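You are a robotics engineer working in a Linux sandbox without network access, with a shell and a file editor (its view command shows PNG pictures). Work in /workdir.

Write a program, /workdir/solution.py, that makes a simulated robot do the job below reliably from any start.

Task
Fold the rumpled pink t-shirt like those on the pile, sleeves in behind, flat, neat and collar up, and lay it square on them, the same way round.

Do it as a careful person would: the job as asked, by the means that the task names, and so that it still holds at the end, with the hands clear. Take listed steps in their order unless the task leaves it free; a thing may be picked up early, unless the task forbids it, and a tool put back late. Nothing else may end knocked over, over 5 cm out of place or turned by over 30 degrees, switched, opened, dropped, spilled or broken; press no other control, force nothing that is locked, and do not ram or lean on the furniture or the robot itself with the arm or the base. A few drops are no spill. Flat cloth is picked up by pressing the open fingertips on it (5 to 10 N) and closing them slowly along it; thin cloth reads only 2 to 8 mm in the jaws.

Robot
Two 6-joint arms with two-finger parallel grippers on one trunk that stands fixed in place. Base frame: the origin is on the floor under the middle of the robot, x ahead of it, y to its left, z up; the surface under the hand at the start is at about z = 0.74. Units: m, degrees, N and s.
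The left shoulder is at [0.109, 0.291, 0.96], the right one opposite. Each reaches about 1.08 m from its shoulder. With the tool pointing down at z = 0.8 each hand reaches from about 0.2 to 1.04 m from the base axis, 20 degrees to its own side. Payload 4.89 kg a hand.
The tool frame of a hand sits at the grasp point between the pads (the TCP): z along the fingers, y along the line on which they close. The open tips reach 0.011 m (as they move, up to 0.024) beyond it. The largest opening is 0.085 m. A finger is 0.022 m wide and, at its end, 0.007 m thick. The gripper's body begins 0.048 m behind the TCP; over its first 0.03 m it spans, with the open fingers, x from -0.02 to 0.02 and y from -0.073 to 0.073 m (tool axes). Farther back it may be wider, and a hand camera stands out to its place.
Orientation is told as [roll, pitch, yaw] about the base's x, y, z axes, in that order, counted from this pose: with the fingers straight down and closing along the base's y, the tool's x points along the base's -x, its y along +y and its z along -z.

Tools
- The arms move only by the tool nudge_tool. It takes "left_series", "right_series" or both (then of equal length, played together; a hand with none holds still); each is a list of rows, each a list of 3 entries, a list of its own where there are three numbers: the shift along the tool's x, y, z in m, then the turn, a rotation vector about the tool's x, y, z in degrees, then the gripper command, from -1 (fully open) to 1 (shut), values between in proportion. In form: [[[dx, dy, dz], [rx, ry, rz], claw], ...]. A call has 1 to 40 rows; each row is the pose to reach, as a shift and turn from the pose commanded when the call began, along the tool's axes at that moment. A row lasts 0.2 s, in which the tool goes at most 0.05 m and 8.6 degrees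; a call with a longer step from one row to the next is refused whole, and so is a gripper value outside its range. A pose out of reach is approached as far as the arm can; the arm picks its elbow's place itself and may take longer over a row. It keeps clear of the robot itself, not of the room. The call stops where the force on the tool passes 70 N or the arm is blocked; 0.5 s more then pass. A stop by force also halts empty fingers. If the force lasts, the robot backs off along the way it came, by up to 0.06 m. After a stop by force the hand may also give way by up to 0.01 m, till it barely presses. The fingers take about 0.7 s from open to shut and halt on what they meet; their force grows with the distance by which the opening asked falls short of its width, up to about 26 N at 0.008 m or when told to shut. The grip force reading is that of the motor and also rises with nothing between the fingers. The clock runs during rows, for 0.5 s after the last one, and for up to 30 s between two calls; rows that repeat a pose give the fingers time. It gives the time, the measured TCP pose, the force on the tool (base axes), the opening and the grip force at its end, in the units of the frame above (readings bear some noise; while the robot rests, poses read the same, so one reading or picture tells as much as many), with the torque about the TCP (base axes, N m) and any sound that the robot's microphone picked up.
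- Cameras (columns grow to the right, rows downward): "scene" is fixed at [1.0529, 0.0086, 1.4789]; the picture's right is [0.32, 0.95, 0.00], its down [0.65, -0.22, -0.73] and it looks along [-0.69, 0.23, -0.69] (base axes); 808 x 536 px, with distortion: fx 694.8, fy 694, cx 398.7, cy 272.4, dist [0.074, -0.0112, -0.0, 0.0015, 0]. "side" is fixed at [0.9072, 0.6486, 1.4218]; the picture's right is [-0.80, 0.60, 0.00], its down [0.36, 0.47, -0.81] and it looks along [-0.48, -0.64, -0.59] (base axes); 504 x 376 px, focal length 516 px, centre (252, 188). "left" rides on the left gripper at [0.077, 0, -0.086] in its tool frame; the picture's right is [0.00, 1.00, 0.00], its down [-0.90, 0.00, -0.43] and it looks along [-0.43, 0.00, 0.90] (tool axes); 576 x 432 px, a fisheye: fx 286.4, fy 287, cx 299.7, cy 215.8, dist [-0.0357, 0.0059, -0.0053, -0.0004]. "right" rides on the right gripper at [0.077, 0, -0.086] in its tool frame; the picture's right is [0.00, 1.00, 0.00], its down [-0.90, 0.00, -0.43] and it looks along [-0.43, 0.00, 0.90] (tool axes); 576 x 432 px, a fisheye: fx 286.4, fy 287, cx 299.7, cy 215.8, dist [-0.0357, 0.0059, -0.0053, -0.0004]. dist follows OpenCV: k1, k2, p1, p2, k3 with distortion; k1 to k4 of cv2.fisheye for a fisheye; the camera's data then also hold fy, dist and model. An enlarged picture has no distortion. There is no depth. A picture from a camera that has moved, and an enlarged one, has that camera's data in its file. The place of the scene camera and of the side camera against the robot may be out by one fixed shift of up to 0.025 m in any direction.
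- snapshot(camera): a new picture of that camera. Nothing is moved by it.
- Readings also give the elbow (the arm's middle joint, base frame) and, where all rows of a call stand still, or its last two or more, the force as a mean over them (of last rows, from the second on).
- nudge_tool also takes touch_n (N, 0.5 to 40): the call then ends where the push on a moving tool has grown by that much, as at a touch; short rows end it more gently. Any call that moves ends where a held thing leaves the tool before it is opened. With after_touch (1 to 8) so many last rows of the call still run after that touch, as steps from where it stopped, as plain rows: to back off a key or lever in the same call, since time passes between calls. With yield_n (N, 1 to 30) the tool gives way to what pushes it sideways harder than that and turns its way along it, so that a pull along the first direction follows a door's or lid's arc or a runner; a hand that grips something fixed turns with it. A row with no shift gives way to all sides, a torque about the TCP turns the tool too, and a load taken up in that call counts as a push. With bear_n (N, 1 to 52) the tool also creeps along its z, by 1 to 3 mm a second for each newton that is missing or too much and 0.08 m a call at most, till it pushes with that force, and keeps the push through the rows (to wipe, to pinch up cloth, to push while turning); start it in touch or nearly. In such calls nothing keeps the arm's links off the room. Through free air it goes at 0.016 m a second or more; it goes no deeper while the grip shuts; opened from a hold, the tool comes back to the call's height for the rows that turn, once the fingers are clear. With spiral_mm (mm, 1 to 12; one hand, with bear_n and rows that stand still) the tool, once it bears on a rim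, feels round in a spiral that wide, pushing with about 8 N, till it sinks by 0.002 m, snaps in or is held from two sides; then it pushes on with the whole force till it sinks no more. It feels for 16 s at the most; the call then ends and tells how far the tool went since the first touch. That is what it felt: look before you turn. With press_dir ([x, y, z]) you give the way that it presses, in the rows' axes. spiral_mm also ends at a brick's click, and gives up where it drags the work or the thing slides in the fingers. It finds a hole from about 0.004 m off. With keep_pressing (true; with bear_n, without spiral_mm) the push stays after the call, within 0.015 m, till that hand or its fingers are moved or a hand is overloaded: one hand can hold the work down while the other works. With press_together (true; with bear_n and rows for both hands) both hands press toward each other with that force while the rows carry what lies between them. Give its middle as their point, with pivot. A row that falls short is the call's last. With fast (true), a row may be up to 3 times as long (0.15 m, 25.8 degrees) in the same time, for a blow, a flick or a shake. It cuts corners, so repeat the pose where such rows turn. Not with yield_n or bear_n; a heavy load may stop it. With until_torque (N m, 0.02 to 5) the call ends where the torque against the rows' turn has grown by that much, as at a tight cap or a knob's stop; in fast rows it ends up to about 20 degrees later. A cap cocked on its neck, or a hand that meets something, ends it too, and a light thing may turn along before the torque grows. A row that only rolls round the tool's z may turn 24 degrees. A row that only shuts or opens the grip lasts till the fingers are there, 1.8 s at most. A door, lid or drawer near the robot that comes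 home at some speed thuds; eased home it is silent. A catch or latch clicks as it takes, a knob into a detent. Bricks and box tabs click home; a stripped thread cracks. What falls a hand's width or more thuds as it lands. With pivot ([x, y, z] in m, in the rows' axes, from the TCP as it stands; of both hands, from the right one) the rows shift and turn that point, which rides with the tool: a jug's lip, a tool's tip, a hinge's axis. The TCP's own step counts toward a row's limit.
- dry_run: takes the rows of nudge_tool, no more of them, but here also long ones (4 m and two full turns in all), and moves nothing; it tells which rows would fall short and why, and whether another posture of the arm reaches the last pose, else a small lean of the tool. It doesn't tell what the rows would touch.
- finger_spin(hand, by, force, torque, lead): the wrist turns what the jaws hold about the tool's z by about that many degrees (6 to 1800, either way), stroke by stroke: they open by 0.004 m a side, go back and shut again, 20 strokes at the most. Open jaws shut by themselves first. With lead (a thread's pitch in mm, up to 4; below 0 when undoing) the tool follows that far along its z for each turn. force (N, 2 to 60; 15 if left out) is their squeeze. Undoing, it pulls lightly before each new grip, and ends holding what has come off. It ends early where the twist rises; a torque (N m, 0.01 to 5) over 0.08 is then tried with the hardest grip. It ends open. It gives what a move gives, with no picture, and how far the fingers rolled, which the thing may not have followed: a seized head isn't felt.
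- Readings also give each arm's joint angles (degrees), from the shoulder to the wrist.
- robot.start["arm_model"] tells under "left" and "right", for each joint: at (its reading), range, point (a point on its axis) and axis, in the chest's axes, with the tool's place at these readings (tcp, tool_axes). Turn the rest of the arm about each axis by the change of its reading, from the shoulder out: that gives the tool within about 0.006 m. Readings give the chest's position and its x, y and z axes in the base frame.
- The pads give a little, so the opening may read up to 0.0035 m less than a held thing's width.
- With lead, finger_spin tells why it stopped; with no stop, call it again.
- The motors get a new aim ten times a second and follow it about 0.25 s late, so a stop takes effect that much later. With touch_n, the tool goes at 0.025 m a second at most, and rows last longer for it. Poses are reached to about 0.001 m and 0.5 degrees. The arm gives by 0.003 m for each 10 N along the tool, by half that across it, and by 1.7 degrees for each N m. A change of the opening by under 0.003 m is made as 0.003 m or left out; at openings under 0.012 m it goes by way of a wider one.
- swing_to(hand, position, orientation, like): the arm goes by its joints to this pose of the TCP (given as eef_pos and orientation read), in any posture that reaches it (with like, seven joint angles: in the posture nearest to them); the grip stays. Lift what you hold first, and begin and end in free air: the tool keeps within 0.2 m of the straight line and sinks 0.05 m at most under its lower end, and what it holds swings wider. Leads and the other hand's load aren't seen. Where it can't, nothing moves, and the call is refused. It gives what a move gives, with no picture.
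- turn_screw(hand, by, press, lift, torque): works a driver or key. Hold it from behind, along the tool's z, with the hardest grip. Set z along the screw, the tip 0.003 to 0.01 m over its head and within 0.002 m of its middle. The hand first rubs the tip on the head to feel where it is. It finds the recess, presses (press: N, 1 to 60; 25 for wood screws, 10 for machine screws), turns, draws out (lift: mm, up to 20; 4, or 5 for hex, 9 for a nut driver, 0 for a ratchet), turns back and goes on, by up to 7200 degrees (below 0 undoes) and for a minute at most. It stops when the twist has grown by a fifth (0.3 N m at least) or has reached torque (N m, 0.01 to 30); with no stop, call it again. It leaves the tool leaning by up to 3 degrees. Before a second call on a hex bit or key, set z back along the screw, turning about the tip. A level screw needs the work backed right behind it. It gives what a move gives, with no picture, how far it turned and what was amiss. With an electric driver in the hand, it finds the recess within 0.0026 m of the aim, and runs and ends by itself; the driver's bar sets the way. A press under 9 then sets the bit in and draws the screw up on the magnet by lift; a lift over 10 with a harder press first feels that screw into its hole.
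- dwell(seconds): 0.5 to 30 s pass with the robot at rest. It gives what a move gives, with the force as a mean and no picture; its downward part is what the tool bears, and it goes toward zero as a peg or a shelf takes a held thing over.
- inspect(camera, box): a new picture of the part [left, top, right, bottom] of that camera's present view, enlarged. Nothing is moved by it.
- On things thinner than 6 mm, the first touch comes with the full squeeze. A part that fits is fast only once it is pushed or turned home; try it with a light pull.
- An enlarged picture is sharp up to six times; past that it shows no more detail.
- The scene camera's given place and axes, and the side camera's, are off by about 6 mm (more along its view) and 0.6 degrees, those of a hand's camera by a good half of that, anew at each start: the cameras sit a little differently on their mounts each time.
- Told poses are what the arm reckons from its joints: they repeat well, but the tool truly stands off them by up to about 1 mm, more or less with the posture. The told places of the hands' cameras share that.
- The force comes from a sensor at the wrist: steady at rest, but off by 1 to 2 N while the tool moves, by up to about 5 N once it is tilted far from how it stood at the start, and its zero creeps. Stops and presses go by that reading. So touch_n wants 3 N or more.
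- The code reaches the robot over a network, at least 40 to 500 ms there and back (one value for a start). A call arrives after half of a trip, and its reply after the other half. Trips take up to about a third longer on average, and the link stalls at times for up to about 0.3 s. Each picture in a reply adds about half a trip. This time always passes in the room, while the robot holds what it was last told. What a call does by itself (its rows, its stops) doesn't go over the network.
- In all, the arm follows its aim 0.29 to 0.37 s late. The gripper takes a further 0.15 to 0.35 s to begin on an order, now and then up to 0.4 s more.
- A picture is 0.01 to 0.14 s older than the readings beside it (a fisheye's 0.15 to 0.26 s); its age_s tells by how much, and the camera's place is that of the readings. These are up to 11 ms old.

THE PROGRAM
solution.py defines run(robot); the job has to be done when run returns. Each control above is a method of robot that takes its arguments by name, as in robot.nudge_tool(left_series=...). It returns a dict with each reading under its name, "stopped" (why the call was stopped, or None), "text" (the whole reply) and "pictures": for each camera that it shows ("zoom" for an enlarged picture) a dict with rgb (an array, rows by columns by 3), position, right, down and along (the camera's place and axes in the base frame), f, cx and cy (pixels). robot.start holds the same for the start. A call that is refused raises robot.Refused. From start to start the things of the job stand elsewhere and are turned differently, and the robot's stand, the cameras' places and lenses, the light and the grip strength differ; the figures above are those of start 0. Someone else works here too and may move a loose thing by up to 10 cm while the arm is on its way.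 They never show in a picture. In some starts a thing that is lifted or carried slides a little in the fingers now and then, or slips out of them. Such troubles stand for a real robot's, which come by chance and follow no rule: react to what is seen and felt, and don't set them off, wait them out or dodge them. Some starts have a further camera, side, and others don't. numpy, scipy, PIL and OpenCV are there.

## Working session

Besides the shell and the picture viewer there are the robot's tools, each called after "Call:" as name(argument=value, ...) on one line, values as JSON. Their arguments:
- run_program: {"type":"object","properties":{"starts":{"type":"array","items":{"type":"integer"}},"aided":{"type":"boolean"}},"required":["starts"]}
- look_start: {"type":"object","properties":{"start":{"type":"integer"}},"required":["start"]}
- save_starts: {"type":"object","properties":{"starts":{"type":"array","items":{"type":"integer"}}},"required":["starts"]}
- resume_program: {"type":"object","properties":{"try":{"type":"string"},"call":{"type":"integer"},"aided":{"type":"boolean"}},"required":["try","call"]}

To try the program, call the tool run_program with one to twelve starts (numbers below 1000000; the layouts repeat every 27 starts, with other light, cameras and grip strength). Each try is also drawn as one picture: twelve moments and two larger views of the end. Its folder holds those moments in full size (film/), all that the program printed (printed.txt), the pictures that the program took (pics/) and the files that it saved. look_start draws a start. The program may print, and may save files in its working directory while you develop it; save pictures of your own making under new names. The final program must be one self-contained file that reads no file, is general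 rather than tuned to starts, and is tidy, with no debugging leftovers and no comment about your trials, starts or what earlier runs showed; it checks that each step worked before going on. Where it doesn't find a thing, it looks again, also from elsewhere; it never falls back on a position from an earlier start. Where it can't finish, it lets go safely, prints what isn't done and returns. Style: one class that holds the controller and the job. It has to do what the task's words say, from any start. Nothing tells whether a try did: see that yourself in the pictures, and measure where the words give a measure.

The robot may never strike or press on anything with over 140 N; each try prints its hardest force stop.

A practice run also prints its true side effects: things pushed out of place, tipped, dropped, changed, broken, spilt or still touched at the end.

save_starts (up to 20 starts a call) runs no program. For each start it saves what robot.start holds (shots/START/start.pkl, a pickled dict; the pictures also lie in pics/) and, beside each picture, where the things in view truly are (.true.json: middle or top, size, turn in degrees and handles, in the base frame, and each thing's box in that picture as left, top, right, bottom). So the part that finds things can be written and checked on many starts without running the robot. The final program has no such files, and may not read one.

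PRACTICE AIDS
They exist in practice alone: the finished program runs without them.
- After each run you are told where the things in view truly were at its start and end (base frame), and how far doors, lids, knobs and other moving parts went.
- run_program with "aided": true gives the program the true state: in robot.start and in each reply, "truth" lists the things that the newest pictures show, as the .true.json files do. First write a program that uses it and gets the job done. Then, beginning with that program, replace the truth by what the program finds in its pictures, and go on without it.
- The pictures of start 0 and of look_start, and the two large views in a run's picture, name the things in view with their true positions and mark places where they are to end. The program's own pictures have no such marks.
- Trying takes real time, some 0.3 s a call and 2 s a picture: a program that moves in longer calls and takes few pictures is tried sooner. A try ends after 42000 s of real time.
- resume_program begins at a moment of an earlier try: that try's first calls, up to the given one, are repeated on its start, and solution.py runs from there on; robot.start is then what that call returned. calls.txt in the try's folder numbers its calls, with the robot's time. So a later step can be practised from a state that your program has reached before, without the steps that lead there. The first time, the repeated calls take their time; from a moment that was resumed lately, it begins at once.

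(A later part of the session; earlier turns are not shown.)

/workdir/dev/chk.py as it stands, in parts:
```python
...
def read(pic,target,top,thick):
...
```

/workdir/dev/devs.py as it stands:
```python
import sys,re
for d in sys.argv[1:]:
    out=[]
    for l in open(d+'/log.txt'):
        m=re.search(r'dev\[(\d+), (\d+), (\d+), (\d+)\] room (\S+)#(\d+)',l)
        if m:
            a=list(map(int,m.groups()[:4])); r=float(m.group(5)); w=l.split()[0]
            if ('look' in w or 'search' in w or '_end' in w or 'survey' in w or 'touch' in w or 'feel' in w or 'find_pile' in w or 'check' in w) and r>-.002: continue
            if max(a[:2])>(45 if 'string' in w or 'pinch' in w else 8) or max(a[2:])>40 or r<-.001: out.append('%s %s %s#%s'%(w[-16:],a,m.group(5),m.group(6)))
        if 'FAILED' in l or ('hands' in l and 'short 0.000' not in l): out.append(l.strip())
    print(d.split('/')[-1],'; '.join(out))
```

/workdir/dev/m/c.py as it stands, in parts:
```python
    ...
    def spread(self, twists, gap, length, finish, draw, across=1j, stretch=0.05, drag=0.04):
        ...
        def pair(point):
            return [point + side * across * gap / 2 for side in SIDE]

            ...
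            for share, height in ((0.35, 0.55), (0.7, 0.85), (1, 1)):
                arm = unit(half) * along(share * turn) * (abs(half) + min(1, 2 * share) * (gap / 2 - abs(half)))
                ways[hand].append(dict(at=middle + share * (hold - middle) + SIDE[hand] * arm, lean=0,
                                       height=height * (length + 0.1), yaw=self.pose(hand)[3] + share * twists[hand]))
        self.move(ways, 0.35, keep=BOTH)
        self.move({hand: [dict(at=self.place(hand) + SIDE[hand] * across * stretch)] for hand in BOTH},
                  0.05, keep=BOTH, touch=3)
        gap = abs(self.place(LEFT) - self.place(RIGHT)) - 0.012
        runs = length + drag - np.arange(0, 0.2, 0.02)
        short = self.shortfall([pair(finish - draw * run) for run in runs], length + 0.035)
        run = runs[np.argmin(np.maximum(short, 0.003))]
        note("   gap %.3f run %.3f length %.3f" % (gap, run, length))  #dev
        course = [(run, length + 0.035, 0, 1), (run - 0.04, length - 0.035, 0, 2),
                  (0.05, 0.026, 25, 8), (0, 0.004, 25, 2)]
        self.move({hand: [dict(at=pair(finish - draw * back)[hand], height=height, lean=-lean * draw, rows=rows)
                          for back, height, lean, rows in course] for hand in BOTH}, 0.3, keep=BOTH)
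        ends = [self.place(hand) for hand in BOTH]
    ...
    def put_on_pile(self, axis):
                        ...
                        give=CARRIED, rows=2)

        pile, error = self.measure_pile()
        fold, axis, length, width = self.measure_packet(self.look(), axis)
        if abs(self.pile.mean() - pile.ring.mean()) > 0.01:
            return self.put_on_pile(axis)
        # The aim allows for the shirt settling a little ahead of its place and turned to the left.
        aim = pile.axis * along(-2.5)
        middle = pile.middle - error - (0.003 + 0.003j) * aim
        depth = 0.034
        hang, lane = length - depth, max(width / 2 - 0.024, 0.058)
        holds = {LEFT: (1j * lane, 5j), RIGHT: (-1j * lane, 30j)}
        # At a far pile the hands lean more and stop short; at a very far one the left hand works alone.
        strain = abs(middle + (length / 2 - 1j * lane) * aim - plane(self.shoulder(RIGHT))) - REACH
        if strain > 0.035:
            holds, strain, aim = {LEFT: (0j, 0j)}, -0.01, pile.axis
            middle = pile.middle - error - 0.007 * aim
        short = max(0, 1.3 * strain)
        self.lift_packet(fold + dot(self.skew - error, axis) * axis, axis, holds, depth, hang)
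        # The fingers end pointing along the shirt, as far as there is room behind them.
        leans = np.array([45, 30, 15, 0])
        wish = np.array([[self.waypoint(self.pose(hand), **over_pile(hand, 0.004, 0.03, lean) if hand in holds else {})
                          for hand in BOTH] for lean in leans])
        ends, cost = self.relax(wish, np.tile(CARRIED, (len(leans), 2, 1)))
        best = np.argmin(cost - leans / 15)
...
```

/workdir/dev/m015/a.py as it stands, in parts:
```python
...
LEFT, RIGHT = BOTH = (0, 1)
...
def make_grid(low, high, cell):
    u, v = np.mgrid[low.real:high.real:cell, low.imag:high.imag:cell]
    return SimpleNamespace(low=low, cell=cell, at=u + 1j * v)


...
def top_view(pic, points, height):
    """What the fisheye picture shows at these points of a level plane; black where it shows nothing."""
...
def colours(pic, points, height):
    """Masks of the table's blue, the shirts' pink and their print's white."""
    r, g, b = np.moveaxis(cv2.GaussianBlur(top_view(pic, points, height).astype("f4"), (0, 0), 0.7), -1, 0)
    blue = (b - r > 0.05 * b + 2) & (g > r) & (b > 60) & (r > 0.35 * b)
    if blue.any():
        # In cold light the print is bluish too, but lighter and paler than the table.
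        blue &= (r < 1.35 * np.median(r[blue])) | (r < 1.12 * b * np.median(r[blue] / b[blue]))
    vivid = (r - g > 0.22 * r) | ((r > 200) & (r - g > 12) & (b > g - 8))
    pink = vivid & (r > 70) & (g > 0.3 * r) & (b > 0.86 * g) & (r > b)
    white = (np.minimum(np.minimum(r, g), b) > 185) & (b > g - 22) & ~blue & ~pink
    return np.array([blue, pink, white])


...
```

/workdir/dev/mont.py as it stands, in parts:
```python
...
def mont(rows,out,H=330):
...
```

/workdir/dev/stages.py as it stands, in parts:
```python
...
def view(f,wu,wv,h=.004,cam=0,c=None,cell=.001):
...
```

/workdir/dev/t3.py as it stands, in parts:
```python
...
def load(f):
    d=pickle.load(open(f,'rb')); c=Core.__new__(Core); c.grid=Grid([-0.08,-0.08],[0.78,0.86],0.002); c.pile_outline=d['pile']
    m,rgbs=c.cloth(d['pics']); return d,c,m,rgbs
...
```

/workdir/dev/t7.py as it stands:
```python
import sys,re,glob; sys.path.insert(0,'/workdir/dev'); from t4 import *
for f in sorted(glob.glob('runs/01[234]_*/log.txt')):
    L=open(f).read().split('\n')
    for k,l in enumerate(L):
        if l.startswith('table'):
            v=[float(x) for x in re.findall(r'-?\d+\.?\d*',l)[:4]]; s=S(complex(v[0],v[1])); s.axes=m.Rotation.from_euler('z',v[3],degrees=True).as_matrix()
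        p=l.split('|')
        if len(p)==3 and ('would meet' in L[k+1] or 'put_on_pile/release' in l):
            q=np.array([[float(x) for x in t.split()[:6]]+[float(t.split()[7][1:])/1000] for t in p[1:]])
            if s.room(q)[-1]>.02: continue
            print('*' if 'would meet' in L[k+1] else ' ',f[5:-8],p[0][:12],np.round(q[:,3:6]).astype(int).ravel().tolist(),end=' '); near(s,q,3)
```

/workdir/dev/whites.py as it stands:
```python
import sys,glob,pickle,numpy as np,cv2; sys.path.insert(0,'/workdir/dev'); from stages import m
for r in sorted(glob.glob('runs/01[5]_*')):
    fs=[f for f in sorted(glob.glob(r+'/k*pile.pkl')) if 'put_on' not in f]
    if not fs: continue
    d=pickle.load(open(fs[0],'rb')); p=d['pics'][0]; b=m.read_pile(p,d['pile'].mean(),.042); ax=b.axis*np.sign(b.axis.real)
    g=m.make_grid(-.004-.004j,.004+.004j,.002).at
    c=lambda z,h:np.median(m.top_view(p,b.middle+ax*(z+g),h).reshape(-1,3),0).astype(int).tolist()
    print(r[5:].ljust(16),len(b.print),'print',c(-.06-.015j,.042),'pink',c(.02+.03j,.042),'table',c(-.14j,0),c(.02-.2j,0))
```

View /workdir/runs/015_start772750/film.png

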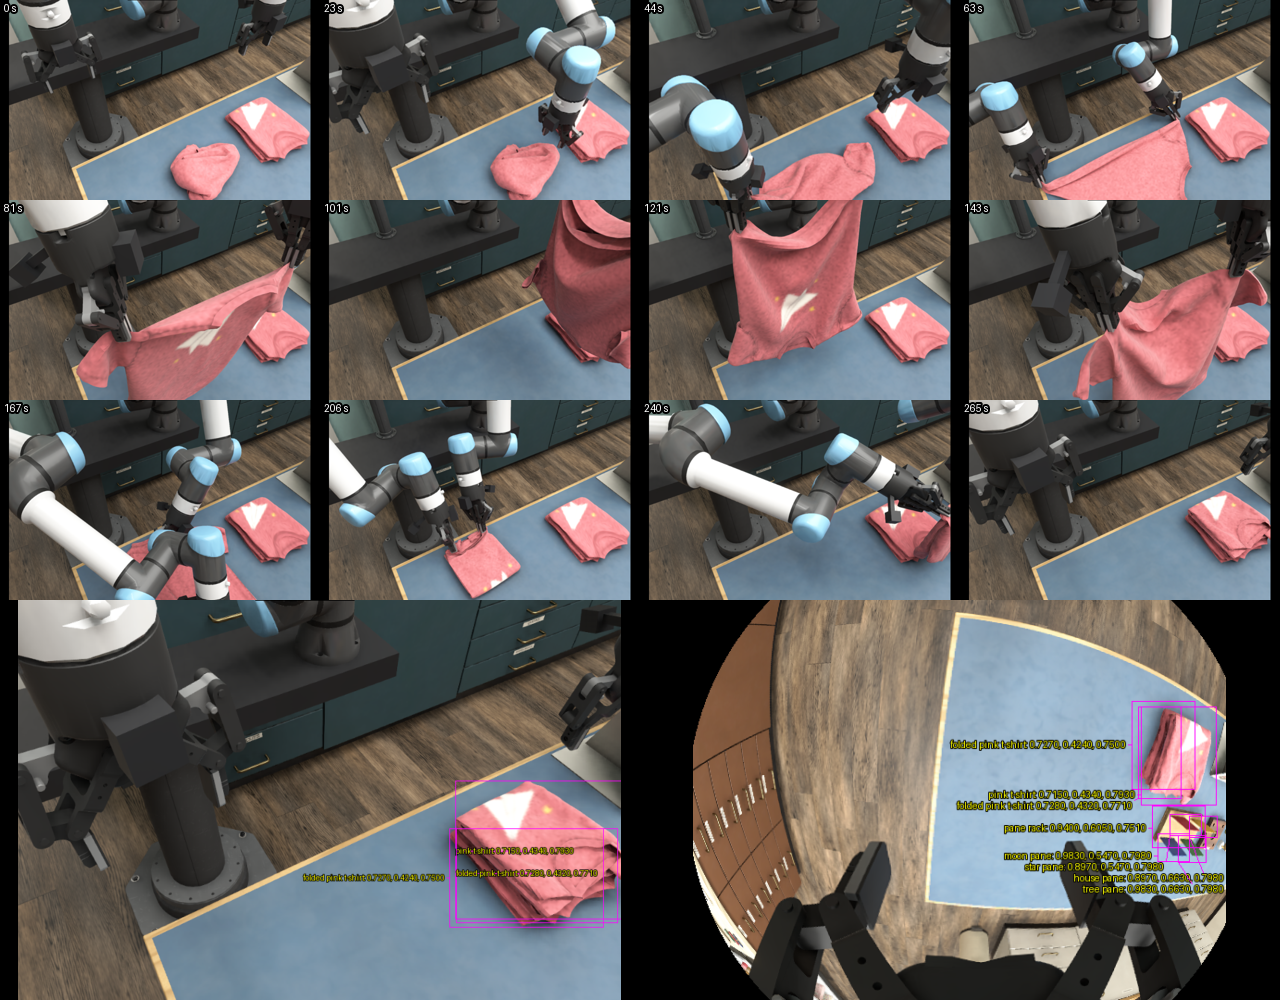

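```bash
cd /workdir && export OMP_NUM_THREADS=1 OPENBLAS_NUM_THREADS=1; python3 - <<'E'
def sub(f,a,b):
    s=open(f).read(); assert s.count(a)==1,(f,a,s.count(a)); open(f,'w').write(s.replace(a,b))
A='dev/m/a.py'
sub(A,"""    if blue.any():
        # In cold light the print is bluish too, but lighter and paler than the table.
        blue &= (r < 1.35 * np.median(r[blue])) | (r < 1.12 * b * np.median(r[blue] / b[blue]))
""","""    # The table serves as the measure of the light: the print is lighter and paler, even where it looks bluish or grey.
    table = np.median([r[blue], g[blue], b[blue]], 1) if blue.any() else (150, 175, 200)
    blue &= (r < 1.35 * table[0]) | (r * table[2] < 1.12 * b * table[0])
""")
sub(A,"b) > 185) & (b > g - 22)","b) > min(185, 1.3 * table[1])) & (b > g - 22)")
E
./mk.sh; sed -i 's/01\[5\]_/01[345]_/' dev/whites.py; python3 dev/whites.py | awk '{printf "%s ", $2}'; echo
cat > dev/t9.py <<'E'
import sys,glob,pickle,numpy as np,cv2; sys.path.insert(0,'/workdir/dev'); from mont import mont; from stages import m
rows=[]
for n in sys.argv[1:]:
    fs=sorted(glob.glob('runs/015_start%s/k*.pkl'%n)); c=pickle.load(open(fs[0],'rb'))['pile'].mean(); g=m.make_grid(c-.16-.2j,c+.16+.14j,.002); row=[]
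    for f in fs:
        d=pickle.load(open(f,'rb'))
        if len(d['pics'])<2: continue
        im=m.top_view(d['pics'][0],g.at,.035).copy(); cv2.rectangle(im,(100-47,80-57),(100+47,80+57),(0,255,0),1); im=im[::-1,::-1,::-1].copy(); cv2.putText(im,f.split('/')[-1][:9],(2,14),0,.5,(0,255,255)); row.append(im)
    rows.append(row[:9])
mont(rows,'/workdir/pics/a.png',190)
E
python3 dev/t9.py 38919 220137 547623
```

```text
1322 1350 1805 1367 1040 1372 1142 1166 1224 1510 1359 1200 1330 1126 1339 1170 1215 977 1354 1466 1188 1346 984 1275 1347 1248 1132 1233 1612 1286 1273 1309 1150 1253 1352 
```

View /workdir/pics/a.png

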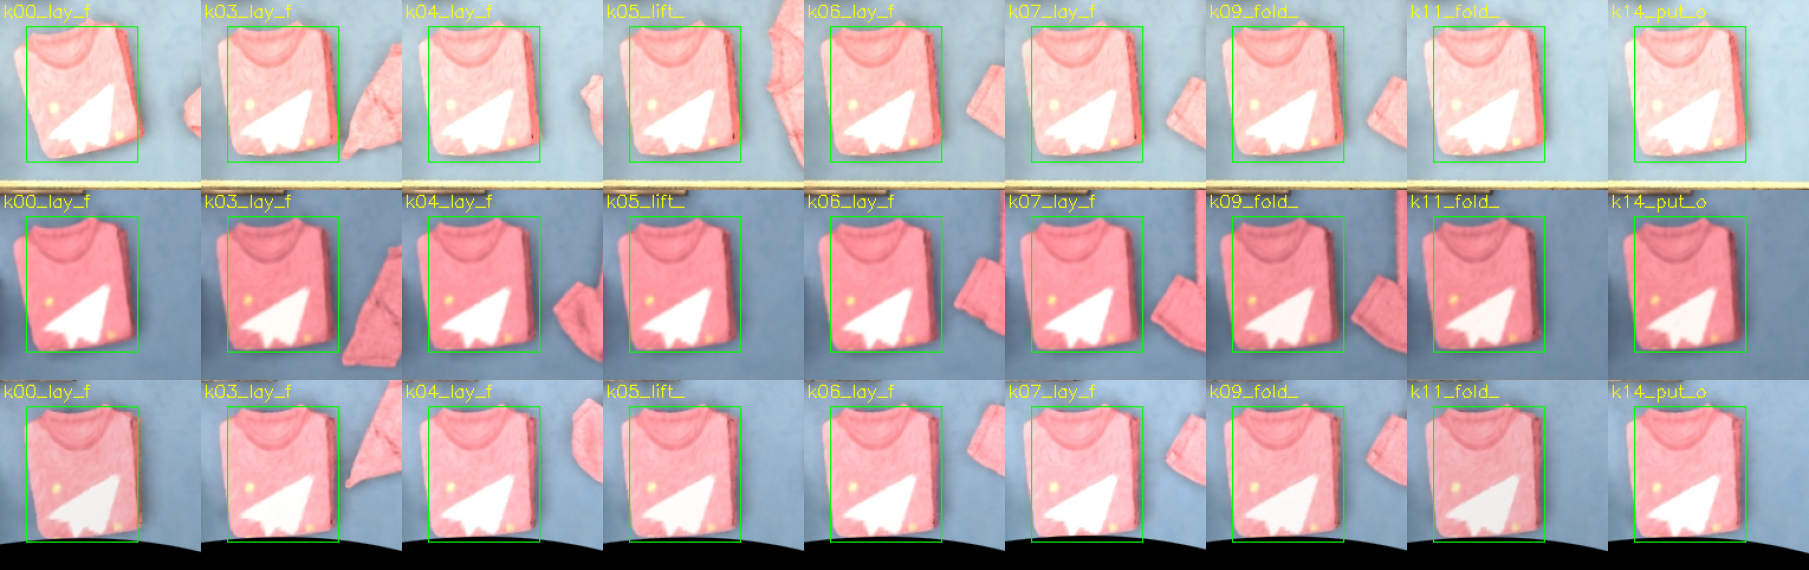

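```bash
cd /workdir && for n in 38919 220137 547623; do echo == $n; grep "^table" runs/015_start$n/log.txt; awk '/k01_tip/,/k03_/' runs/015_start$n/log.txt | grep -v "stance\|keep" | cut -c1-175; done; echo; for r in runs/01[45]_*; do echo -n "${r:5} "; grep "^table" $r/log.txt | sed 's/.*span/span/' | cut -c1-11 | tr '\n' ' '; grep -m1 "spread/release" $r/log.txt | cut -d'|' -f2; done
```

```text
== 38919
table [ 0.444 -0.18   0.74 ] 0.0 heap (0.148+0.329j) pile (0.159+0.622j) span 0.516 near 0.012 mid 0.258
pinch/approach         t=36.8 r=1275 n=8 | 0.191 0.458 0.113 -20 0 0 F-0 w8.4 | 0.243 0.151 0.041 111 0 0 F0 w49.6 dev[0, 0, 0, 0] room 0.065#16  
funnel/pinch           t=40.2 r=1904 n=9 | 0.191 0.458 0.113 -20 0 0 F-0 w8.4 | 0.244 0.150 0.002 111 0 0 F1 w4.0 dev[0, 0, 0, 0] room 0.049#17  
funnel/string_out      t=46.0 r=2197 n=19 | 0.238 0.433 0.296 -8 -4 0 F0 w85.2 | 0.192 0.060 0.116 51 1 0 F-0 w3.6 dev[0, 1, 0, 23] room 0.009#12  
pinch/approach         t=49.2 r=2280 n=6 | 0.166 0.492 0.042 -74 0 0 F-1 w49.9 | 0.192 0.060 0.116 51 1 0 F-1 w3.6 dev[0, 0, 0, 0] room 0.036#11  
funnel/pinch           t=53.0 r=2386 n=9 | 0.167 0.492 0.002 -74 0 0 F6 w3.2 | 0.192 0.060 0.116 51 1 0 F-0 w3.6 dev[0, 0, 0, 0] room 0.011#11  
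funnel/spread          t=55.3 r=2455 n=7 | 0.270 0.441 0.399 -44 0 0 F-1 w3.2 | 0.271 0.073 0.401 30 0 0 F-1 w3.6 dev[0, 0, 0, 0] room 0.053#12  
funnel/spread          t=60.3 r=2584 n=11 | 0.271 0.521 0.398 -44 0 0 F-1 w3.2 | 0.271 -0.008 0.399 30 0 0 F-0 w3.2 dev[0, 0, 0, 0] room 0.057#12 off 0.030 touch
   gap 0.517 run 0.340 length 0.300
funnel/spread          t=66.0 r=2831 n=15 | 0.073 0.518 0.004 -44 32 22 F-2 w3.2 | 0.072 -0.001 0.004 30 22 -12 F1 w3.2 dev[1, 0, 14, 3] room 0.000#11  
spread/release         t=68.8 r=2919 n=5 | 0.043 0.518 0.074 -39 28 21 F-2 w30.4 | 0.041 -0.001 0.074 30 21 -13 F0 w30.4 dev[1, 0, 9, 0] room 0.003#11  
look/search            t=72.0 r=2932 n=5 | 0.267 0.450 0.444 -8 -6 0 F1 w84.8 | 0.250 0.060 0.446 8 -4 0 F0 w85.2 dev[0, 0, 0, 0] room 0.022#1  
== 220137
table [ 0.44  -0.332  0.74 ] 0.0 heap (0.217+0.312j) pile (0.183+0.67j) span 0.584 near 0.012 mid 0.324
pinch/approach         t=31.6 r=1086 n=8 | 0.191 0.524 0.113 -37 1 0 F0 w9.2 | 0.222 0.214 0.041 109 0 0 F0 w50.4 dev[0, 0, 0, 0] room 0.065#16  
funnel/pinch           t=34.2 r=1554 n=9 | 0.191 0.524 0.113 -37 0 0 F-0 w9.2 | 0.222 0.214 0.002 109 0 0 F2 w4.8 dev[0, 0, 0, 0] room 0.049#17  
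funnel/string_out      t=39.7 r=1874 n=19 | 0.238 0.498 0.297 -8 -4 0 F-1 w85.1 | 0.192 0.124 0.115 49 1 0 F0 w4.0 dev[0, 0, 0, 14] room 0.010#12  
pinch/approach         t=42.2 r=1956 n=6 | 0.212 0.556 0.041 -86 0 0 F0 w49.9 | 0.193 0.125 0.114 49 0 0 F0 w4.0 dev[0, 0, 0, 0] room 0.030#10  
funnel/pinch           t=44.8 r=2043 n=9 | 0.212 0.555 0.002 -86 0 0 F4 w4.4 | 0.193 0.125 0.114 49 1 0 F-0 w4.0 dev[0, 0, 0, 0] room 0.020#11  
funnel/spread          t=46.9 r=2126 n=7 | 0.274 0.509 0.398 -56 0 0 F-1 w4.0 | 0.272 0.138 0.400 24 0 0 F-0 w4.0 dev[0, 0, 0, 0] room 0.047#10  
funnel/spread          t=51.0 r=2232 n=11 | 0.274 0.580 0.399 -56 0 0 F0 w4.0 | 0.272 0.068 0.401 24 0 0 F-1 w4.0 dev[0, 0, 0, 0] room 0.065#16 off 0.040 touch
   gap 0.500 run 0.340 length 0.300
funnel/spread          t=55.0 r=2345 n=15 | 0.072 0.574 0.003 -51 10 24 F1 w4.0 | 0.072 0.072 0.004 24 23 -10 F-1 w3.5 dev[0, 0, 5, 0] room 0.005#11  
spread/release         t=57.8 r=2408 n=5 | 0.041 0.573 0.074 -51 11 24 F0 w29.9 | 0.041 0.072 0.074 24 23 -11 F-1 w29.7 dev[0, 0, 0, 0] room 0.010#11  
look/search            t=60.6 r=2413 n=5 | 0.264 0.519 0.445 -8 -6 0 F0 w85.1 | 0.266 0.129 0.444 8 -6 0 F1 w85.1 dev[0, 0, 0, 0] room 0.039#0  
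== 547623
table [ 0.296 -0.32   0.74 ] 0.0 heap (0.151+0.296j) pile (0.175+0.649j) span 0.552 near 0.104 mid 0.292
pinch/approach         t=38.0 r=577 n=8 | 0.283 0.492 0.113 -46 1 0 F0 w8.1 | 0.313 0.171 0.042 116 0 0 F0 w50.4 dev[0, 0, 0, 0] room 0.059#9  
funnel/pinch           t=41.4 r=769 n=9 | 0.283 0.492 0.113 -46 1 0 F-0 w8.1 | 0.314 0.171 0.002 116 0 0 F6 w3.9 dev[0, 0, 0, 0] room 0.049#17  
funnel/string_out      t=46.4 r=972 n=19 | 0.331 0.465 0.296 -8 -4 0 F1 w85.1 | 0.282 0.092 0.113 56 0 0 F1 w3.1 dev[0, 0, 0, 6] room 0.011#12  
pinch/approach         t=50.2 r=1119 n=5 | 0.245 0.512 0.041 -55 0 0 F1 w50.1 | 0.282 0.092 0.113 56 0 0 F-0 w3.1 dev[0, 0, 0, 0] room 0.025#9  
funnel/pinch           t=53.7 r=1264 n=9 | 0.247 0.512 0.002 -55 0 0 F3 w3.9 | 0.282 0.092 0.113 56 0 0 F-0 w3.1 dev[0, 0, 0, 0] room 0.013#11  
funnel/spread          t=56.1 r=1364 n=7 | 0.363 0.476 0.399 -29 0 0 F-0 w3.9 | 0.364 0.107 0.401 26 0 0 F-0 w3.1 dev[0, 0, 0, 0] room 0.035#9  
funnel/spread          t=60.6 r=1541 n=11 | 0.363 0.542 0.399 -29 0 0 F-0 w3.9 | 0.364 0.041 0.400 26 0 0 F0 w3.1 dev[0, 0, 0, 0] room 0.065#4 off 0.044 touch
   gap 0.490 run 0.340 length 0.300
funnel/spread          t=65.3 r=1726 n=15 | 0.163 0.537 0.005 -26 20 14 F-1 w3.9 | 0.165 0.047 0.004 26 23 -11 F0 w3.1 dev[0, 0, 3, 0] room 0.009#11  
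spread/release         t=68.7 r=1816 n=5 | 0.132 0.537 0.075 -26 21 15 F-1 w30.0 | 0.136 0.047 0.073 26 23 -11 F-1 w30.5 dev[0, 0, 1, 0] room 0.008#11  
look/search            t=70.8 r=1821 n=5 | 0.358 0.486 0.445 -8 -6 0 F1 w85.1 | 0.357 0.097 0.447 8 -5 0 F-0 w85.1 dev[0, 0, 0, 0] room 0.018#10  

014_start1081 span 0.592   0.041 0.515 0.073 -49 17 19 F-1 w29.9 
014_start12172 span 0.580   0.241 0.562 0.075 -63 7 25 F-1 w30.0 
014_start135016 span 0.520   0.042 0.493 0.074 -39 19 16 F-1 w29.7 
014_start2083 span 0.616   0.043 0.574 0.074 -33 20 15 F-1 w29.9 
014_start269973 span 0.596   0.044 0.516 0.072 -64 11 23 F-1 w30.4 
014_start27003 span 0.492   0.135 0.468 0.074 -32 21 13 F-0 w29.5 
014_start3336 span 0.536   0.039 0.504 0.073 -34 21 14 F0 w29.5 
014_start540008 span 0.588   0.041 0.510 0.074 -54 14 20 F0 w30.4 
014_start5411 span 0.576   0.187 0.545 0.073 -37 20 16 F-0 w29.9 
014_start63320 span 0.600   0.191 0.570 0.073 -85 1 25 F-0 w30.4 
014_start810050 span 0.596   0.040 0.517 0.074 -76 6 24 F-2 w30.4 
014_start9009 span 0.592   0.181 0.547 0.074 -36 20 15 F-1 w29.9 
015_start13210 span 0.512   0.041 0.510 0.074 -42 0 37 F1 w30.1 
015_start166684 span 0.536   0.040 0.511 0.073 -40 19 16 F-1 w30.0 
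015_start18704 span 0.580   0.042 0.515 0.074 -63 11 22 F-1 w29.6 
015_start220137 span 0.584   0.041 0.573 0.074 -51 11 24 F0 w29.9 
015_start251551 span 0.568   0.038 0.514 0.076 -41 18 16 F-0 w30.0 
015_start38919 span 0.516   0.043 0.518 0.074 -39 28 21 F-2 w30.4 
015_start547623 span 0.552   0.132 0.537 0.075 -26 21 15 F-1 w30.0 
015_start58617 span 0.592   0.040 0.509 0.074 -52 15 20 F-0 w30.4 
015_start772750 span 0.500   0.042 0.499 0.073 -17 19 33 F-1 w30.0 
015_start844966 span 0.584   0.042 0.510 0.073 -42 19 17 F-0 w29.6 
015_start923235 span 0.548   0.041 0.501 0.073 -38 20 15 F-0 w29.6 
015_start958355 span 0.512   0.041 0.462 0.074 -62 12 22 F-1 w30.4 
```

```bash
cd /workdir && export OMP_NUM_THREADS=1 OPENBLAS_NUM_THREADS=1; python3 - <<'E'
def sub(f,a,b):
    s=open(f).read(); assert s.count(a)==1,(f,a,s.count(a)); open(f,'w').write(s.replace(a,b))
sub('dev/m/c.py',"""        runs = length + drag""","""        too_wide = max(0, pair(finish)[LEFT].imag + 0.025 - self.span)
        gap, finish = gap - too_wide, finish - 0.5j * too_wide
        runs = length + drag""")
E
./mk.sh; ls runs/015_start772750 | tail -22 | tr '\n' ' '; tail -22 runs/015_start772750/log.txt | cut -c1-170; python3 - <<'E'
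import sys,glob,cv2; sys.path.insert(0,'/workdir/dev'); from mont import mont; from stages import view
r='runs/015_start772750/'
a=[cv2.imread(f)[120:500,430:808] for f in sorted(glob.glob(r+'s*.jpg'))[-5:]]
b=[view(f,.4,.4,c=c) for f,c in zip(sorted(glob.glob(r+'k*.pkl'))[-8:],[.2+.25j]*3+[.19+.61j]*2+[.12+.25j]*2+[.19+.61j])]
mont([a,[b[i] for i in (0,2,5,7)]],'/workdir/pics/a.png',380)
E
```

```text
s03_058_spread.jpg s03_063_spread.jpg s04_077_spread.jpg s04_080_spread.jpg s04_085_spread.jpg s05_100_spread.jpg s05_103_spread.jpg s05_107_spread.jpg s06_121_spread.jpg s06_123_spread.jpg s06_128_spread.jpg s07_142_spread.jpg s07_146_spread.jpg s07_150_spread.jpg s08_166_fold_over.jpg s10_186_fold_over.jpg s12_205_fold_over.jpg s15_234_lift_packet.jpg s15_239_put_on_pile.jpg s15_244_put_on_pile.jpg s15_246_release.jpg solution.py easure_pile/touch_down t=223.3 r=6638 n=3 | 0.186 0.610 0.250 -115 9 -23 F-0 w50.5 | 0.023 0.178 0.095 69 15 -25 F-0 w25.9 dev[0, 0, 1, 0] room 0.012#10  
pile top 0.0392 error (-0.0053-0.0038j)
look/search            t=225.6 r=6645 n=7 | 0.234 0.454 0.449 -9 -2 0 F0 w85.3 | 0.202 0.052 0.456 8 2 0 F0 w84.8 dev[0, 0, 0, 0] room 0.024#0  
  keep k14_put_on_pile None 
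packet (0.2096+0.2477j) axis 4.6 size 0.227 0.185 extent 0.229 0.190
   stance [[0.2, 0.316, 0.001, 94.665, 4.384, 15.002, 0.056], [0.211, 0.179, 0.001, 94.618, 30.465, 14.998, 0.056]] 0.0
pinch/approach         t=228.8 r=6658 n=8 | 0.201 0.316 0.031 95 5 15 F1 w56.4 | 0.210 0.180 0.031 95 31 15 F-0 w55.9 dev[0, 0, 0, 0] room 0.015#24  
lift_packet/pinch      t=231.3 r=6739 n=9 | 0.174 0.313 0.006 95 4 15 F9 w8.1 | 0.184 0.177 0.003 95 31 15 F3 w6.5 dev[0, 0, 0, 0] room 0.015#24 off 0.005 
ut_on_pile/lift_packet t=234.5 r=6826 n=12 | 0.056 0.304 0.268 95 5 0 F-0 w7.6 | 0.068 0.168 0.270 95 30 1 F-1 w5.9 dev[0, 0, 0, 0] room 0.014#24 off 0.004 
   hands 2 lean 45 [45. 45.] short 0.000 skew (-0.003-0.008j)
attempt/put_on_pile    t=239.6 r=6952 n=17 | 0.306 0.673 0.248 88 5 -38 F1 w7.3 | 0.299 0.537 0.249 92 34 -62 F-2 w5.7 dev[0, 0, 0, 24] room 0.006#12  
attempt/put_on_pile    t=244.1 r=7100 n=14 | 0.116 0.682 0.069 96 13 -39 F1 w7.3 | 0.110 0.543 0.070 90 31 -54 F-1 w5.7 dev[0, 0, 9, 18] room 0.006#10  
put_on_pile/release    t=246.2 r=7165 n=5 | 0.070 0.684 0.138 100 14 -39 F-0 w34.0 | 0.063 0.545 0.140 90 32 -55 F-1 w33.5 dev[0, 0, 4, 1] room 0.007#10  
attempt/check_table    t=248.7 r=7176 n=7 | 0.071 0.683 0.139 100 14 -39 F0 w34.0 | 0.204 0.052 0.452 8 2 0 F0 w85.3 dev[0, 0, 0, 0] room 0.011#10 off 0.005 
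  keep k15_crease None 
attempt/pat_down       t=251.0 r=7182 n=6 | 0.100 0.584 0.159 0 0 0 F0 w85.3 | 0.203 0.052 0.454 8 2 0 F0 w85.3 dev[0, 0, 1, 0] room 0.011#10  
attempt/pat_down       t=261.2 r=7338 n=40 | 0.227 0.624 0.052 7 -16 10 F0 w85.3 | 0.203 0.052 0.453 8 2 0 F1 w85.3 dev[0, 0, 16, 0] room 0.006#10  
attempt/pat_down       t=263.4 r=7370 n=7 | 0.227 0.623 0.199 1 -4 2 F-0 w85.3 | 0.203 0.052 0.453 8 2 0 F-0 w85.3  
check_pile/find_pile   t=264.8 r=7373 n=3 | 0.209 0.577 0.315 -8 -5 0 F0 w85.3 | 0.203 0.052 0.453 8 2 0 F0 w85.3 dev[0, 0, 0, 0] room 0.022#10  
  keep k16_pile None 
pile (0.1881+0.6158j) axis 0.0 1185 57
beyond 0.010 creases 0 area 0.91 (-0.012+0.007j)
```

View /workdir/pics/a.png

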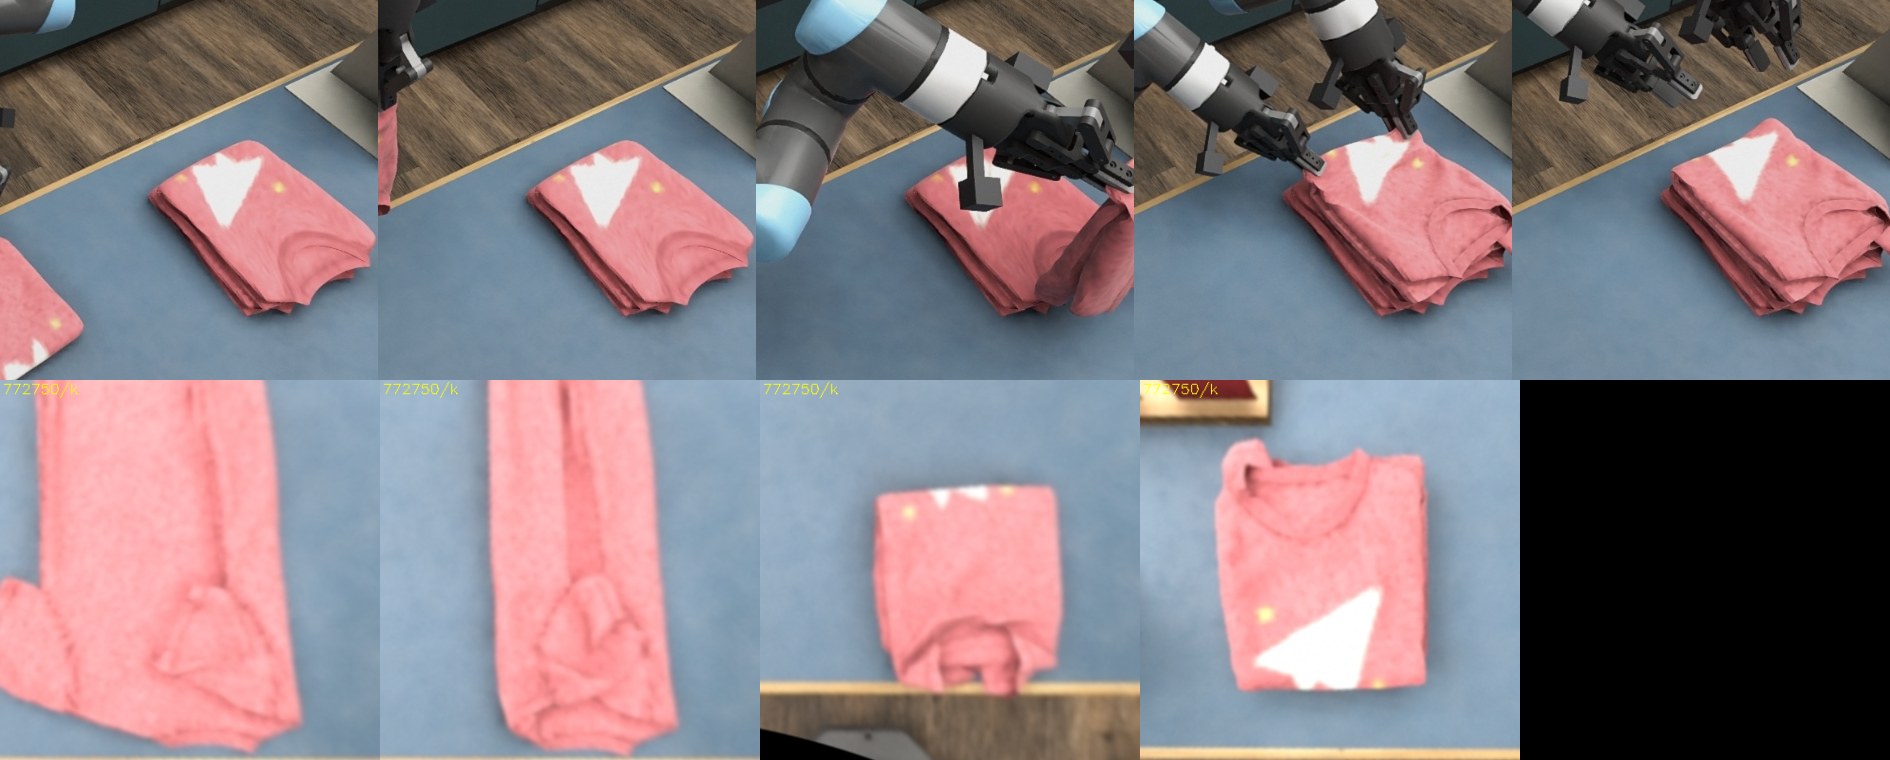

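```bash
cd /workdir && python3 - <<'E'
import numpy as np
D={220137:(.621+.362j,.738+.386j,.623+.36j,-85),13210:(.618+.335j,.738+.332j,.628+.336j,-89),547623:(.48+.338j,.601+.35j,.477+.338j,-86),772750:(.715+.434j,.818+.455j,.728+.432j,-89),38919:(.603+.464j,.72+.474j,.614+.462j,-83),166684:(.655+.415j,.768+.419j,.665+.411j,-90),958355:(.65+.198j,.764+.187j,.657+.19j,-96),251551:(.648+.488j,.763+.495j,.652+.492j,-87),18704:(.63+.523j,.748+.519j,.632+.52j,-94),58617:(.591+.53j,.703+.545j,.6+.517j,-88),923235:(.588+.483j,.711+.49j,.596+.478j,-82),844966:(.659+.573j,.758+.591j,.668+.578j,-78)}
R=[]
for n,(c,k,p,a) in D.items():
    ax=np.exp(1j*np.radians(a+90)); c,k=(c-p)/ax*1000,(k-p)/ax*1000; R.append((c,k)); print(n,np.round(c),np.round(k))
R=np.array(R[:-1]); print(R.mean(0).round(1),R.real.std(0).round(1),R.imag.std(0).round(1))
E
```

```text
220137 (-2+2j) (117+16j)
13210 (-10-1j) (110-6j)
547623 (3-0j) (125+3j)
772750 (-13+2j) (90+21j)
38919 (-11+3j) (107-1j)
166684 (-10+4j) (103+8j)
958355 (-8+7j) (107+8j)
251551 (-4-4j) (111-3j)
18704 (-2+3j) (116+7j)
58617 (-9+13j) (104+24j)
923235 (-7+6j) (116-4j)
844966 (-10-3j) (91-6j)
[ -6.6+3.3j 109.5+6.8j] [4.5 8.6] [4.3 9.8]
```

```bash
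cd /workdir && sed -i 's/(0.003 + 0.003j) \* aim/(0.005 + 0.006j) * aim/; s/middle = pile.middle - error - 0.007 \* aim/middle = pile.middle - error - 0.005 * aim/' dev/m/c.py; ./mk.sh; grep -B3 -A2 "TEXT" runs/015_start251551/log.txt | cut -c1-200; grep -E "fits|flaws|FAILED" runs/015_start844966/log.txt | cut -c1-150; grep -c . runs/015_*/printed.txt; for r in runs/015_*; do grep -E "flaws" $r/log.txt | tail -1; done; sed -n '/def put_on_pile/,$p' dev/m/c.py | grep -v '#dev'
```

```text
   side -1 [0.078, 0.082, 0.084, 0.087, 0.089, 0.091, 0.091, 0.091, 0.091, 0.092]
   stance [[0.424, 0.426, 0.0, -0.368, 1.158, -0.608, 0.038], [0.112, 0.504, -0.0, 27.705, 10.388, 0.737, 0.038]] 1.0
pinch/approach         t=169.4 r=3961 n=8 | 0.420 0.428 0.113 0 2 -1 F0 w38.5 | 0.108 0.502 0.110 28 11 2 F-1 w37.7 dev[1, 1, 1, 1] room 0.010#24 off 0.083 
      TEXT left hand out of reach, approached as far as the arm can: row 7 (row 7: the arm would meet the other arm; short by 0.003 m and 0.0 degrees)
pinch/approach         t=170.9 r=3966 n=3 | 0.425 0.426 0.029 0 2 -1 F-1 w38.5 | 0.112 0.506 0.029 28 11 1 F0 w37.7  
fold_side/pinch        t=173.4 r=4066 n=9 | 0.424 0.407 0.002 0 2 -1 F3 w2.2 | 0.120 0.488 0.001 28 11 1 F4 w1.9 dev[0, 0, 0, 0] room 0.014#24  
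   fits [] area 0.033 print 0 []
   fits [27.4, 4.8, 4.4] area 0.102 print 0 [None]
   fits [6.1, 5.7, 5.2] area 0.142 print 1122 [None, 'top']
   fits [10.0, 8.3, 8.1] area 0.146 print 0 [None, 'top', 'hem']
   fits [9.6, 7.8, 7.3] area 0.142 print 0 [None, 'top', 'hem', 'top']
   flaws [0.6, 0.29, 0.76, 0.3, 0.23, -1.3, 0.54, 0.51, 1.2, 0.47]
   fits [11.2, 9.3, 8.1] area 0.143 print 0 [None, 'top', 'hem', 'top', 'hem']
   fits [9.2, 7.6, 7.5] area 0.144 print 0 [None, 'top', 'hem', 'top', 'hem', 'top']
   flaws [0.72, 0.49, 0.56, 0.33, 0.28, -0.72, 0.64, 0.16, 0.09, 0.13]
runs/015_start13210/printed.txt:1
runs/015_start166684/printed.txt:1
runs/015_start18704/printed.txt:1
runs/015_start220137/printed.txt:1
runs/015_start251551/printed.txt:1
runs/015_start38919/printed.txt:1
runs/015_start547623/printed.txt:1
runs/015_start58617/printed.txt:1
runs/015_start772750/printed.txt:1
runs/015_start844966/printed.txt:1
runs/015_start923235/printed.txt:1
runs/015_start958355/printed.txt:5
   flaws [0.76, 0.3, 0.77, 0.33, 0.3, -0.95, 0.5, 0.14, 0.63, -1.15]
   flaws [0.71, 0.46, 0.46, 0.47, 0.28, -1.2, 0.68, 0.15, 0.61, -1.19]
   flaws [0.62, 0.3, 0.7, 0.21, 0.08, -1.42, 0.47, 0.63, 0.53, -1.09]
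   flaws [0.54, 0.2, 0.4, 0.15, 0.25, -1.19, 0.71, 0.48, 0.62, -0.16]
   flaws [0.5, 0.19, 0.93, 0.19, 0.28, -1.42, 0.52, 0.18, 0.28, -1.38]
   flaws [0.64, 0.32, 0.9, 0.3, 0.13, -1.37, 0.42, 0.18, 0.32, -1.11]
   flaws [0.75, 0.12, 0.78, 0.23, 0.14, -1.27, 0.36, 0.46, 0.43, -0.91]
   flaws [0.82, 0.14, 0.85, 0.27, 0.45, -0.38, 0.31, 0.34, 0.63, -1.03]
   flaws [0.99, 0.34, 0.72, 0.4, 0.1, -1.43, 0.62, 0.15, 0.56, -1.1]
   flaws [0.72, 0.49, 0.56, 0.33, 0.28, -0.72, 0.64, 0.16, 0.09, 0.13]
   flaws [0.68, 0.03, 0.31, 0.09, 0.32, -0.05, 0.69, 0.23, 0.08, 0.02]
   flaws [0.41, 0.34, 0.59, 0.27, 0.22, -0.25, 0.59, 0.11, 0.47, -1.26]
    def put_on_pile(self, axis):
        """Lifts the folded shirt by its fold and lays it on the pile, collar first, which turns it face up."""
        def over_pile(hand, ahead, height, lean):
            aside, pitch = holds[hand]
            point = middle + (aside + depth - length / 2 + ahead * (1 - short / hang)) * aim
            return dict(at=point, height=self.pile_top + height, yaw=bearing(aim) + 90, lean=(pitch + lean) * aim,
                        give=CARRIED, rows=2)

        pile, error = self.measure_pile()
        fold, axis, length, width = self.measure_packet(self.look(), axis)
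        if abs(self.pile.mean() - pile.ring.mean()) > 0.01:
            return self.put_on_pile(axis)
        # The aim allows for the shirt settling a little ahead of its place and turned to the left.
        aim = pile.axis * along(-2.5)
        middle = pile.middle - error - (0.005 + 0.006j) * aim
        depth = 0.034
        hang, lane = length - depth, max(width / 2 - 0.024, 0.058)
        holds = {LEFT: (1j * lane, 5j), RIGHT: (-1j * lane, 30j)}
        # At a far pile the hands lean more and stop short; at a very far one the left hand works alone.
        strain = abs(middle + (length / 2 - 1j * lane) * aim - plane(self.shoulder(RIGHT))) - REACH
        if strain > 0.035:
            holds, strain, aim = {LEFT: (0j, 0j)}, -0.01, pile.axis
            middle = pile.middle - error - 0.005 * aim
        short = max(0, 1.3 * strain)
        self.lift_packet(fold + dot(self.skew - error, axis) * axis, axis, holds, depth, hang)
        # The fingers end pointing along the shirt, as far as there is room behind them.
        leans = np.array([45, 30, 15, 0])
        wish = np.array([[self.waypoint(self.pose(hand), **over_pile(hand, 0.004, 0.03, lean) if hand in holds else {})
                          for hand in BOTH] for lean in leans])
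        ends, cost = self.relax(wish, np.tile(CARRIED, (len(leans), 2, 1)))
        best = np.argmin(cost - leans / 15)
        first = np.interp(strain, [-0.035, 0.015], [leans[best] / 2, 52])
        last = np.minimum(8 - ends[best, :, 5], leans[best])
        self.been_over_pile = True
        self.move({hand: [dict(over_pile(hand, hang, hang + 0.035, first), rows=12),
                          dict(over_pile(hand, hang, hang + 0.015, first), rows=3)] for hand in holds},
                  0.24, keep=holds)
        self.move({hand: [over_pile(hand, ahead, max(ahead, 0.03), tilt)
                          for ahead, tilt in np.linspace([hang - 0.004, first], [0.004, last[hand]], 6)]
                   for hand in holds}, 0.24, keep=holds)
        try:
            self.release({hand: -0.042 * aim for hand in holds}, 0.034)
        except RuntimeError:
            self.let_go()
        return pile

    def check_table(self):
        """Takes the right hand back over the place of work; raises if the shirt still lies there."""
        self.move({RIGHT: [dict(pose=self.viewpoint(RIGHT, self.centre, 0.55, 0.2), give=FREE)]}, 0.5)
        view = self.see({RIGHT: self.picture(RIGHT)})
        if view and view.area > 0.02:
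            raise RuntimeError("the shirt is not on the pile")

    def pat_down(self, pile):
        """Presses the shirt on the pile flat with the open fingertips, from its fold toward its collar."""
        spots = pile.middle + pile.axis * np.array([-0.085 - 0.025j, -0.085 + 0.015j, -0.03 + 0.015j,
                                                    -0.03 - 0.025j, 0.04 - 0.025j, 0.04 + 0.015j])
        low, high = self.pile_top + 0.012, self.pile_top + 0.06
        self.move({LEFT: [dict(at=spots[0], height=high + 0.06, yaw=bearing(pile.axis), lean=0, opening=OPEN)]}, 0.3)
        pats = [[dict(at=spot, height=high), dict(height=low, rows=2), dict(rows=2), dict(height=high)]
                for spot in spots]
        self.move({LEFT: sum(pats, []) + [dict(height=high + 0.1)]}, 0.24)

    def check_pile(self, before):
        """Compares the top of the pile with how it looked before; raises if the shirt does not match it."""
        after = self.find_pile(self.pile_top + 0.028)
        ways = before.axis * np.array([1, 1j, -1, -1j])
        beyond = max(dot(after.ring, way).max() - dot(before.ring, way).max() for way in ways)
        creases = (dot(after.creases - before.middle, before.axis) < 0.03).sum()
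        if beyond > 0.026:
            raise RuntimeError("the shirt overhangs the pile")
        if creases > 85 or len(after.print) < 0.65 * len(before.print):
            raise RuntimeError("the shirt does not lie smooth on the pile")
        if len(before.print) > 200 and abs(after.print.mean() - before.print.mean() - 0.011 * before.axis) > 0.03:
            raise RuntimeError("the shirt does not lie square on the pile")

    # ---- The job

    def let_go(self):
        """Lays down whatever is held, at the place of work, and opens the hands."""
        holding = [hand for hand in BOTH if self.holds(hand) and self.pose(hand)[2] > 0.03]
        if holding:
            with suppress(*TROUBLES):
                self.string_out(holding[0])
        with suppress(*TROUBLES):
            self.move({hand: [dict(opening=max(self.opening[hand], 0.04), give=FIXED), self.rise(hand, 0.2)]
                       for hand in BOTH})

    def attempt(self):
        if self.pile is None:
            self.survey()
            self.feel_table()
        flat, origin, across = self.lay_flat()
        view = flat
        for side in (-1, 1):
            view = self.fold_side(side, flat, view, origin, across)
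        self.fold_half(view, origin, across)
        pile = self.put_on_pile(-1j * across)
        self.check_table()
        with suppress(RuntimeError):
            self.pat_down(pile)
        self.check_pile(pile)

    def run(self):
        for attempts_left in (3, 2, 1, 0):
            try:
                self.attempt()
                print("The shirt lies folded on the pile.")
                return
            except TROUBLES as trouble:
                self.let_go()
                if not attempts_left or self.state["clock"] > TIME_LIMIT - 280:
                    print("Not done: the shirt is not folded neatly on the pile, as", trouble)
                    return
                print("Starting again, as", trouble)


def run(robot):
    ShirtFolder(robot).run()
```

```bash
cd /workdir && export OMP_NUM_THREADS=1 OPENBLAS_NUM_THREADS=1; sed -i 's/01\[234\]_/01[2345]_/' dev/t7.py; python3 dev/t7.py | grep '^\*' | cut -c1-220; (python3 dev/fake3.py 0 1 2 3 4 5 6 7 8 9 10 11 12 13 > /tmp/f1.txt 2>&1 &) ; python3 dev/fake3.py 14 15 16 17 18 19 20 21 22 23 24 25 26 > /tmp/f2.txt 2>&1; sleep 30; cat /tmp/f1.txt /tmp/f2.txt | grep -v "lies folded" | tr '\n' ';'; cat /tmp/f1.txt /tmp/f2.txt | grep -c "lies folded"; python3 dev/devs.py /tmp/fake/{0..26} | grep -i "put_on\|FAIL\|hands" | cut -c1-330
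```

```text
* 012_start3 lift_by_hem/ [33, -2, -22, 128, -3, -3] 0.0152 [('cam', 6, 'elbow', 31, 0.021), ('cam', 6, 'elbow', 32, 0.022), ('cam', 6, 'fore', 28, 0.037)]
* 013_start28 fold_side/pi [1, 0, -1, 14, 15, 3] -0.0017 [('fore', 27, 'body', 15, 0.005), ('fore', 28, 'body', 15, 0.006), ('upper', 38, 'link', 18, 0.014)]
* 013_start28 fold_side/pi [1, 1, -2, 13, 15, 3] -0.0022 [('fore', 27, 'body', 15, 0.005), ('fore', 28, 'body', 15, 0.005), ('upper', 38, 'link', 18, 0.011)]
* 013_start28 run/let_go   [1, 3, -2, 13, 15, 3] 0.0034 [('fore', 27, 'body', 15, 0.01), ('fore', 28, 'body', 15, 0.016), ('fore', 27, 'body', 14, 0.024)]
* 013_start28 run/let_go   [1, 3, -2, 14, 15, 4] 0.0023 [('fore', 27, 'body', 15, 0.009), ('fore', 28, 'body', 15, 0.014), ('fore', 27, 'body', 14, 0.016)]
* 014_start135016 take_edge/pi [-45, -3, 4, 24, 29, 4] -0.0186 [('fore', 27, 'body', 15, -0.012), ('fore', 28, 'body', 15, -0.006), ('fore', 27, 'body', 14, 0.0)]
* 014_start135016 take_edge/pi [-45, -3, 4, 24, 29, 4] -0.0186 [('fore', 27, 'body', 15, -0.012), ('fore', 28, 'body', 15, -0.006), ('fore', 27, 'body', 14, 0.0)]
* 014_start269973 put_on_pile/ [97, 11, -30, 91, 33, -56] -0.0052 [('upper', 33, 'body', 15, 0.001), ('upper', 34, 'body', 15, 0.004), ('cam', 6, 'knuck', 4, 0.019)]
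* 014_start269973 put_on_pile/ [96, 11, -29, 91, 33, -56] -0.005 [('upper', 33, 'body', 15, 0.001), ('upper', 34, 'body', 15, 0.005), ('upper', 33, 'link', 16, 0.018)]
* 014_start269973 put_on_pile/ [95, 10, -30, 92, 33, -57] -0.0049 [('upper', 33, 'body', 15, 0.001), ('upper', 34, 'body', 15, 0.006), ('cam', 6, 'knuck', 4, 0.017)]
* 014_start269973 put_on_pile/ [95, 10, -30, 92, 33, -57] -0.0044 [('upper', 33, 'body', 15, 0.002), ('upper', 34, 'body', 15, 0.007), ('upper', 33, 'link', 16, 0.02)]
* 015_start251551 pinch/approa [0, 2, -1, 28, 11, 2] 0.0091 [('elbow', 32, 'link', 17, 0.016), ('elbow', 32, 'link', 18, 0.016), ('fore', 27, 'body', 15, 0.018)]
0 clock 215 cpu 17;1 clock 214 cpu 18;2 clock 216 cpu 18;3 clock 215 cpu 14;4 clock 218 cpu 16;5 clock 215 cpu 15;6 clock 214 cpu 13;7 clock 215 cpu 15;8 clock 217 cpu 15;9 clock 214 cpu 15;10 clock 218 cpu 17;11 clock 216 cpu 16;12 clock 215 cpu 16;13 clock 217 cpu 16;14 clock 218 cpu 20;15 clock 218 cpu 18;16 clock 216 cpu 16;17 clock 221 cpu 21;18 clock 219 cpu 16;19 clock 216 cpu 16;20 clock 216 cpu 15;21 clock 216 cpu 19;22 clock 215 cpu 15;23 clock 217 cpu 15;24 clock 216 cpu 13;25 clock 215 cpu 16;26 clock 216 cpu 17;27
15 w/spread [0, 0, 43, 37] 0.007#12; w/spread [0, 0, 22, 43] 0.008#12; w/spread [0, 0, 37, 41] 0.007#0; hands 2 lean 45 [44. 45.] short 0.011 skew 0j
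21 w/spread [0, 0, 41, 33] 0.007#12; hands 2 lean 45 [45. 45.] short 0.009 skew 0j
23 w/spread [0, 0, 7, 45] 0.008#12; _pile/touch_down [0, 0, 0, 0] -0.003#10; hands 2 lean 45 [45. 45.] short 0.012 skew 0j
```

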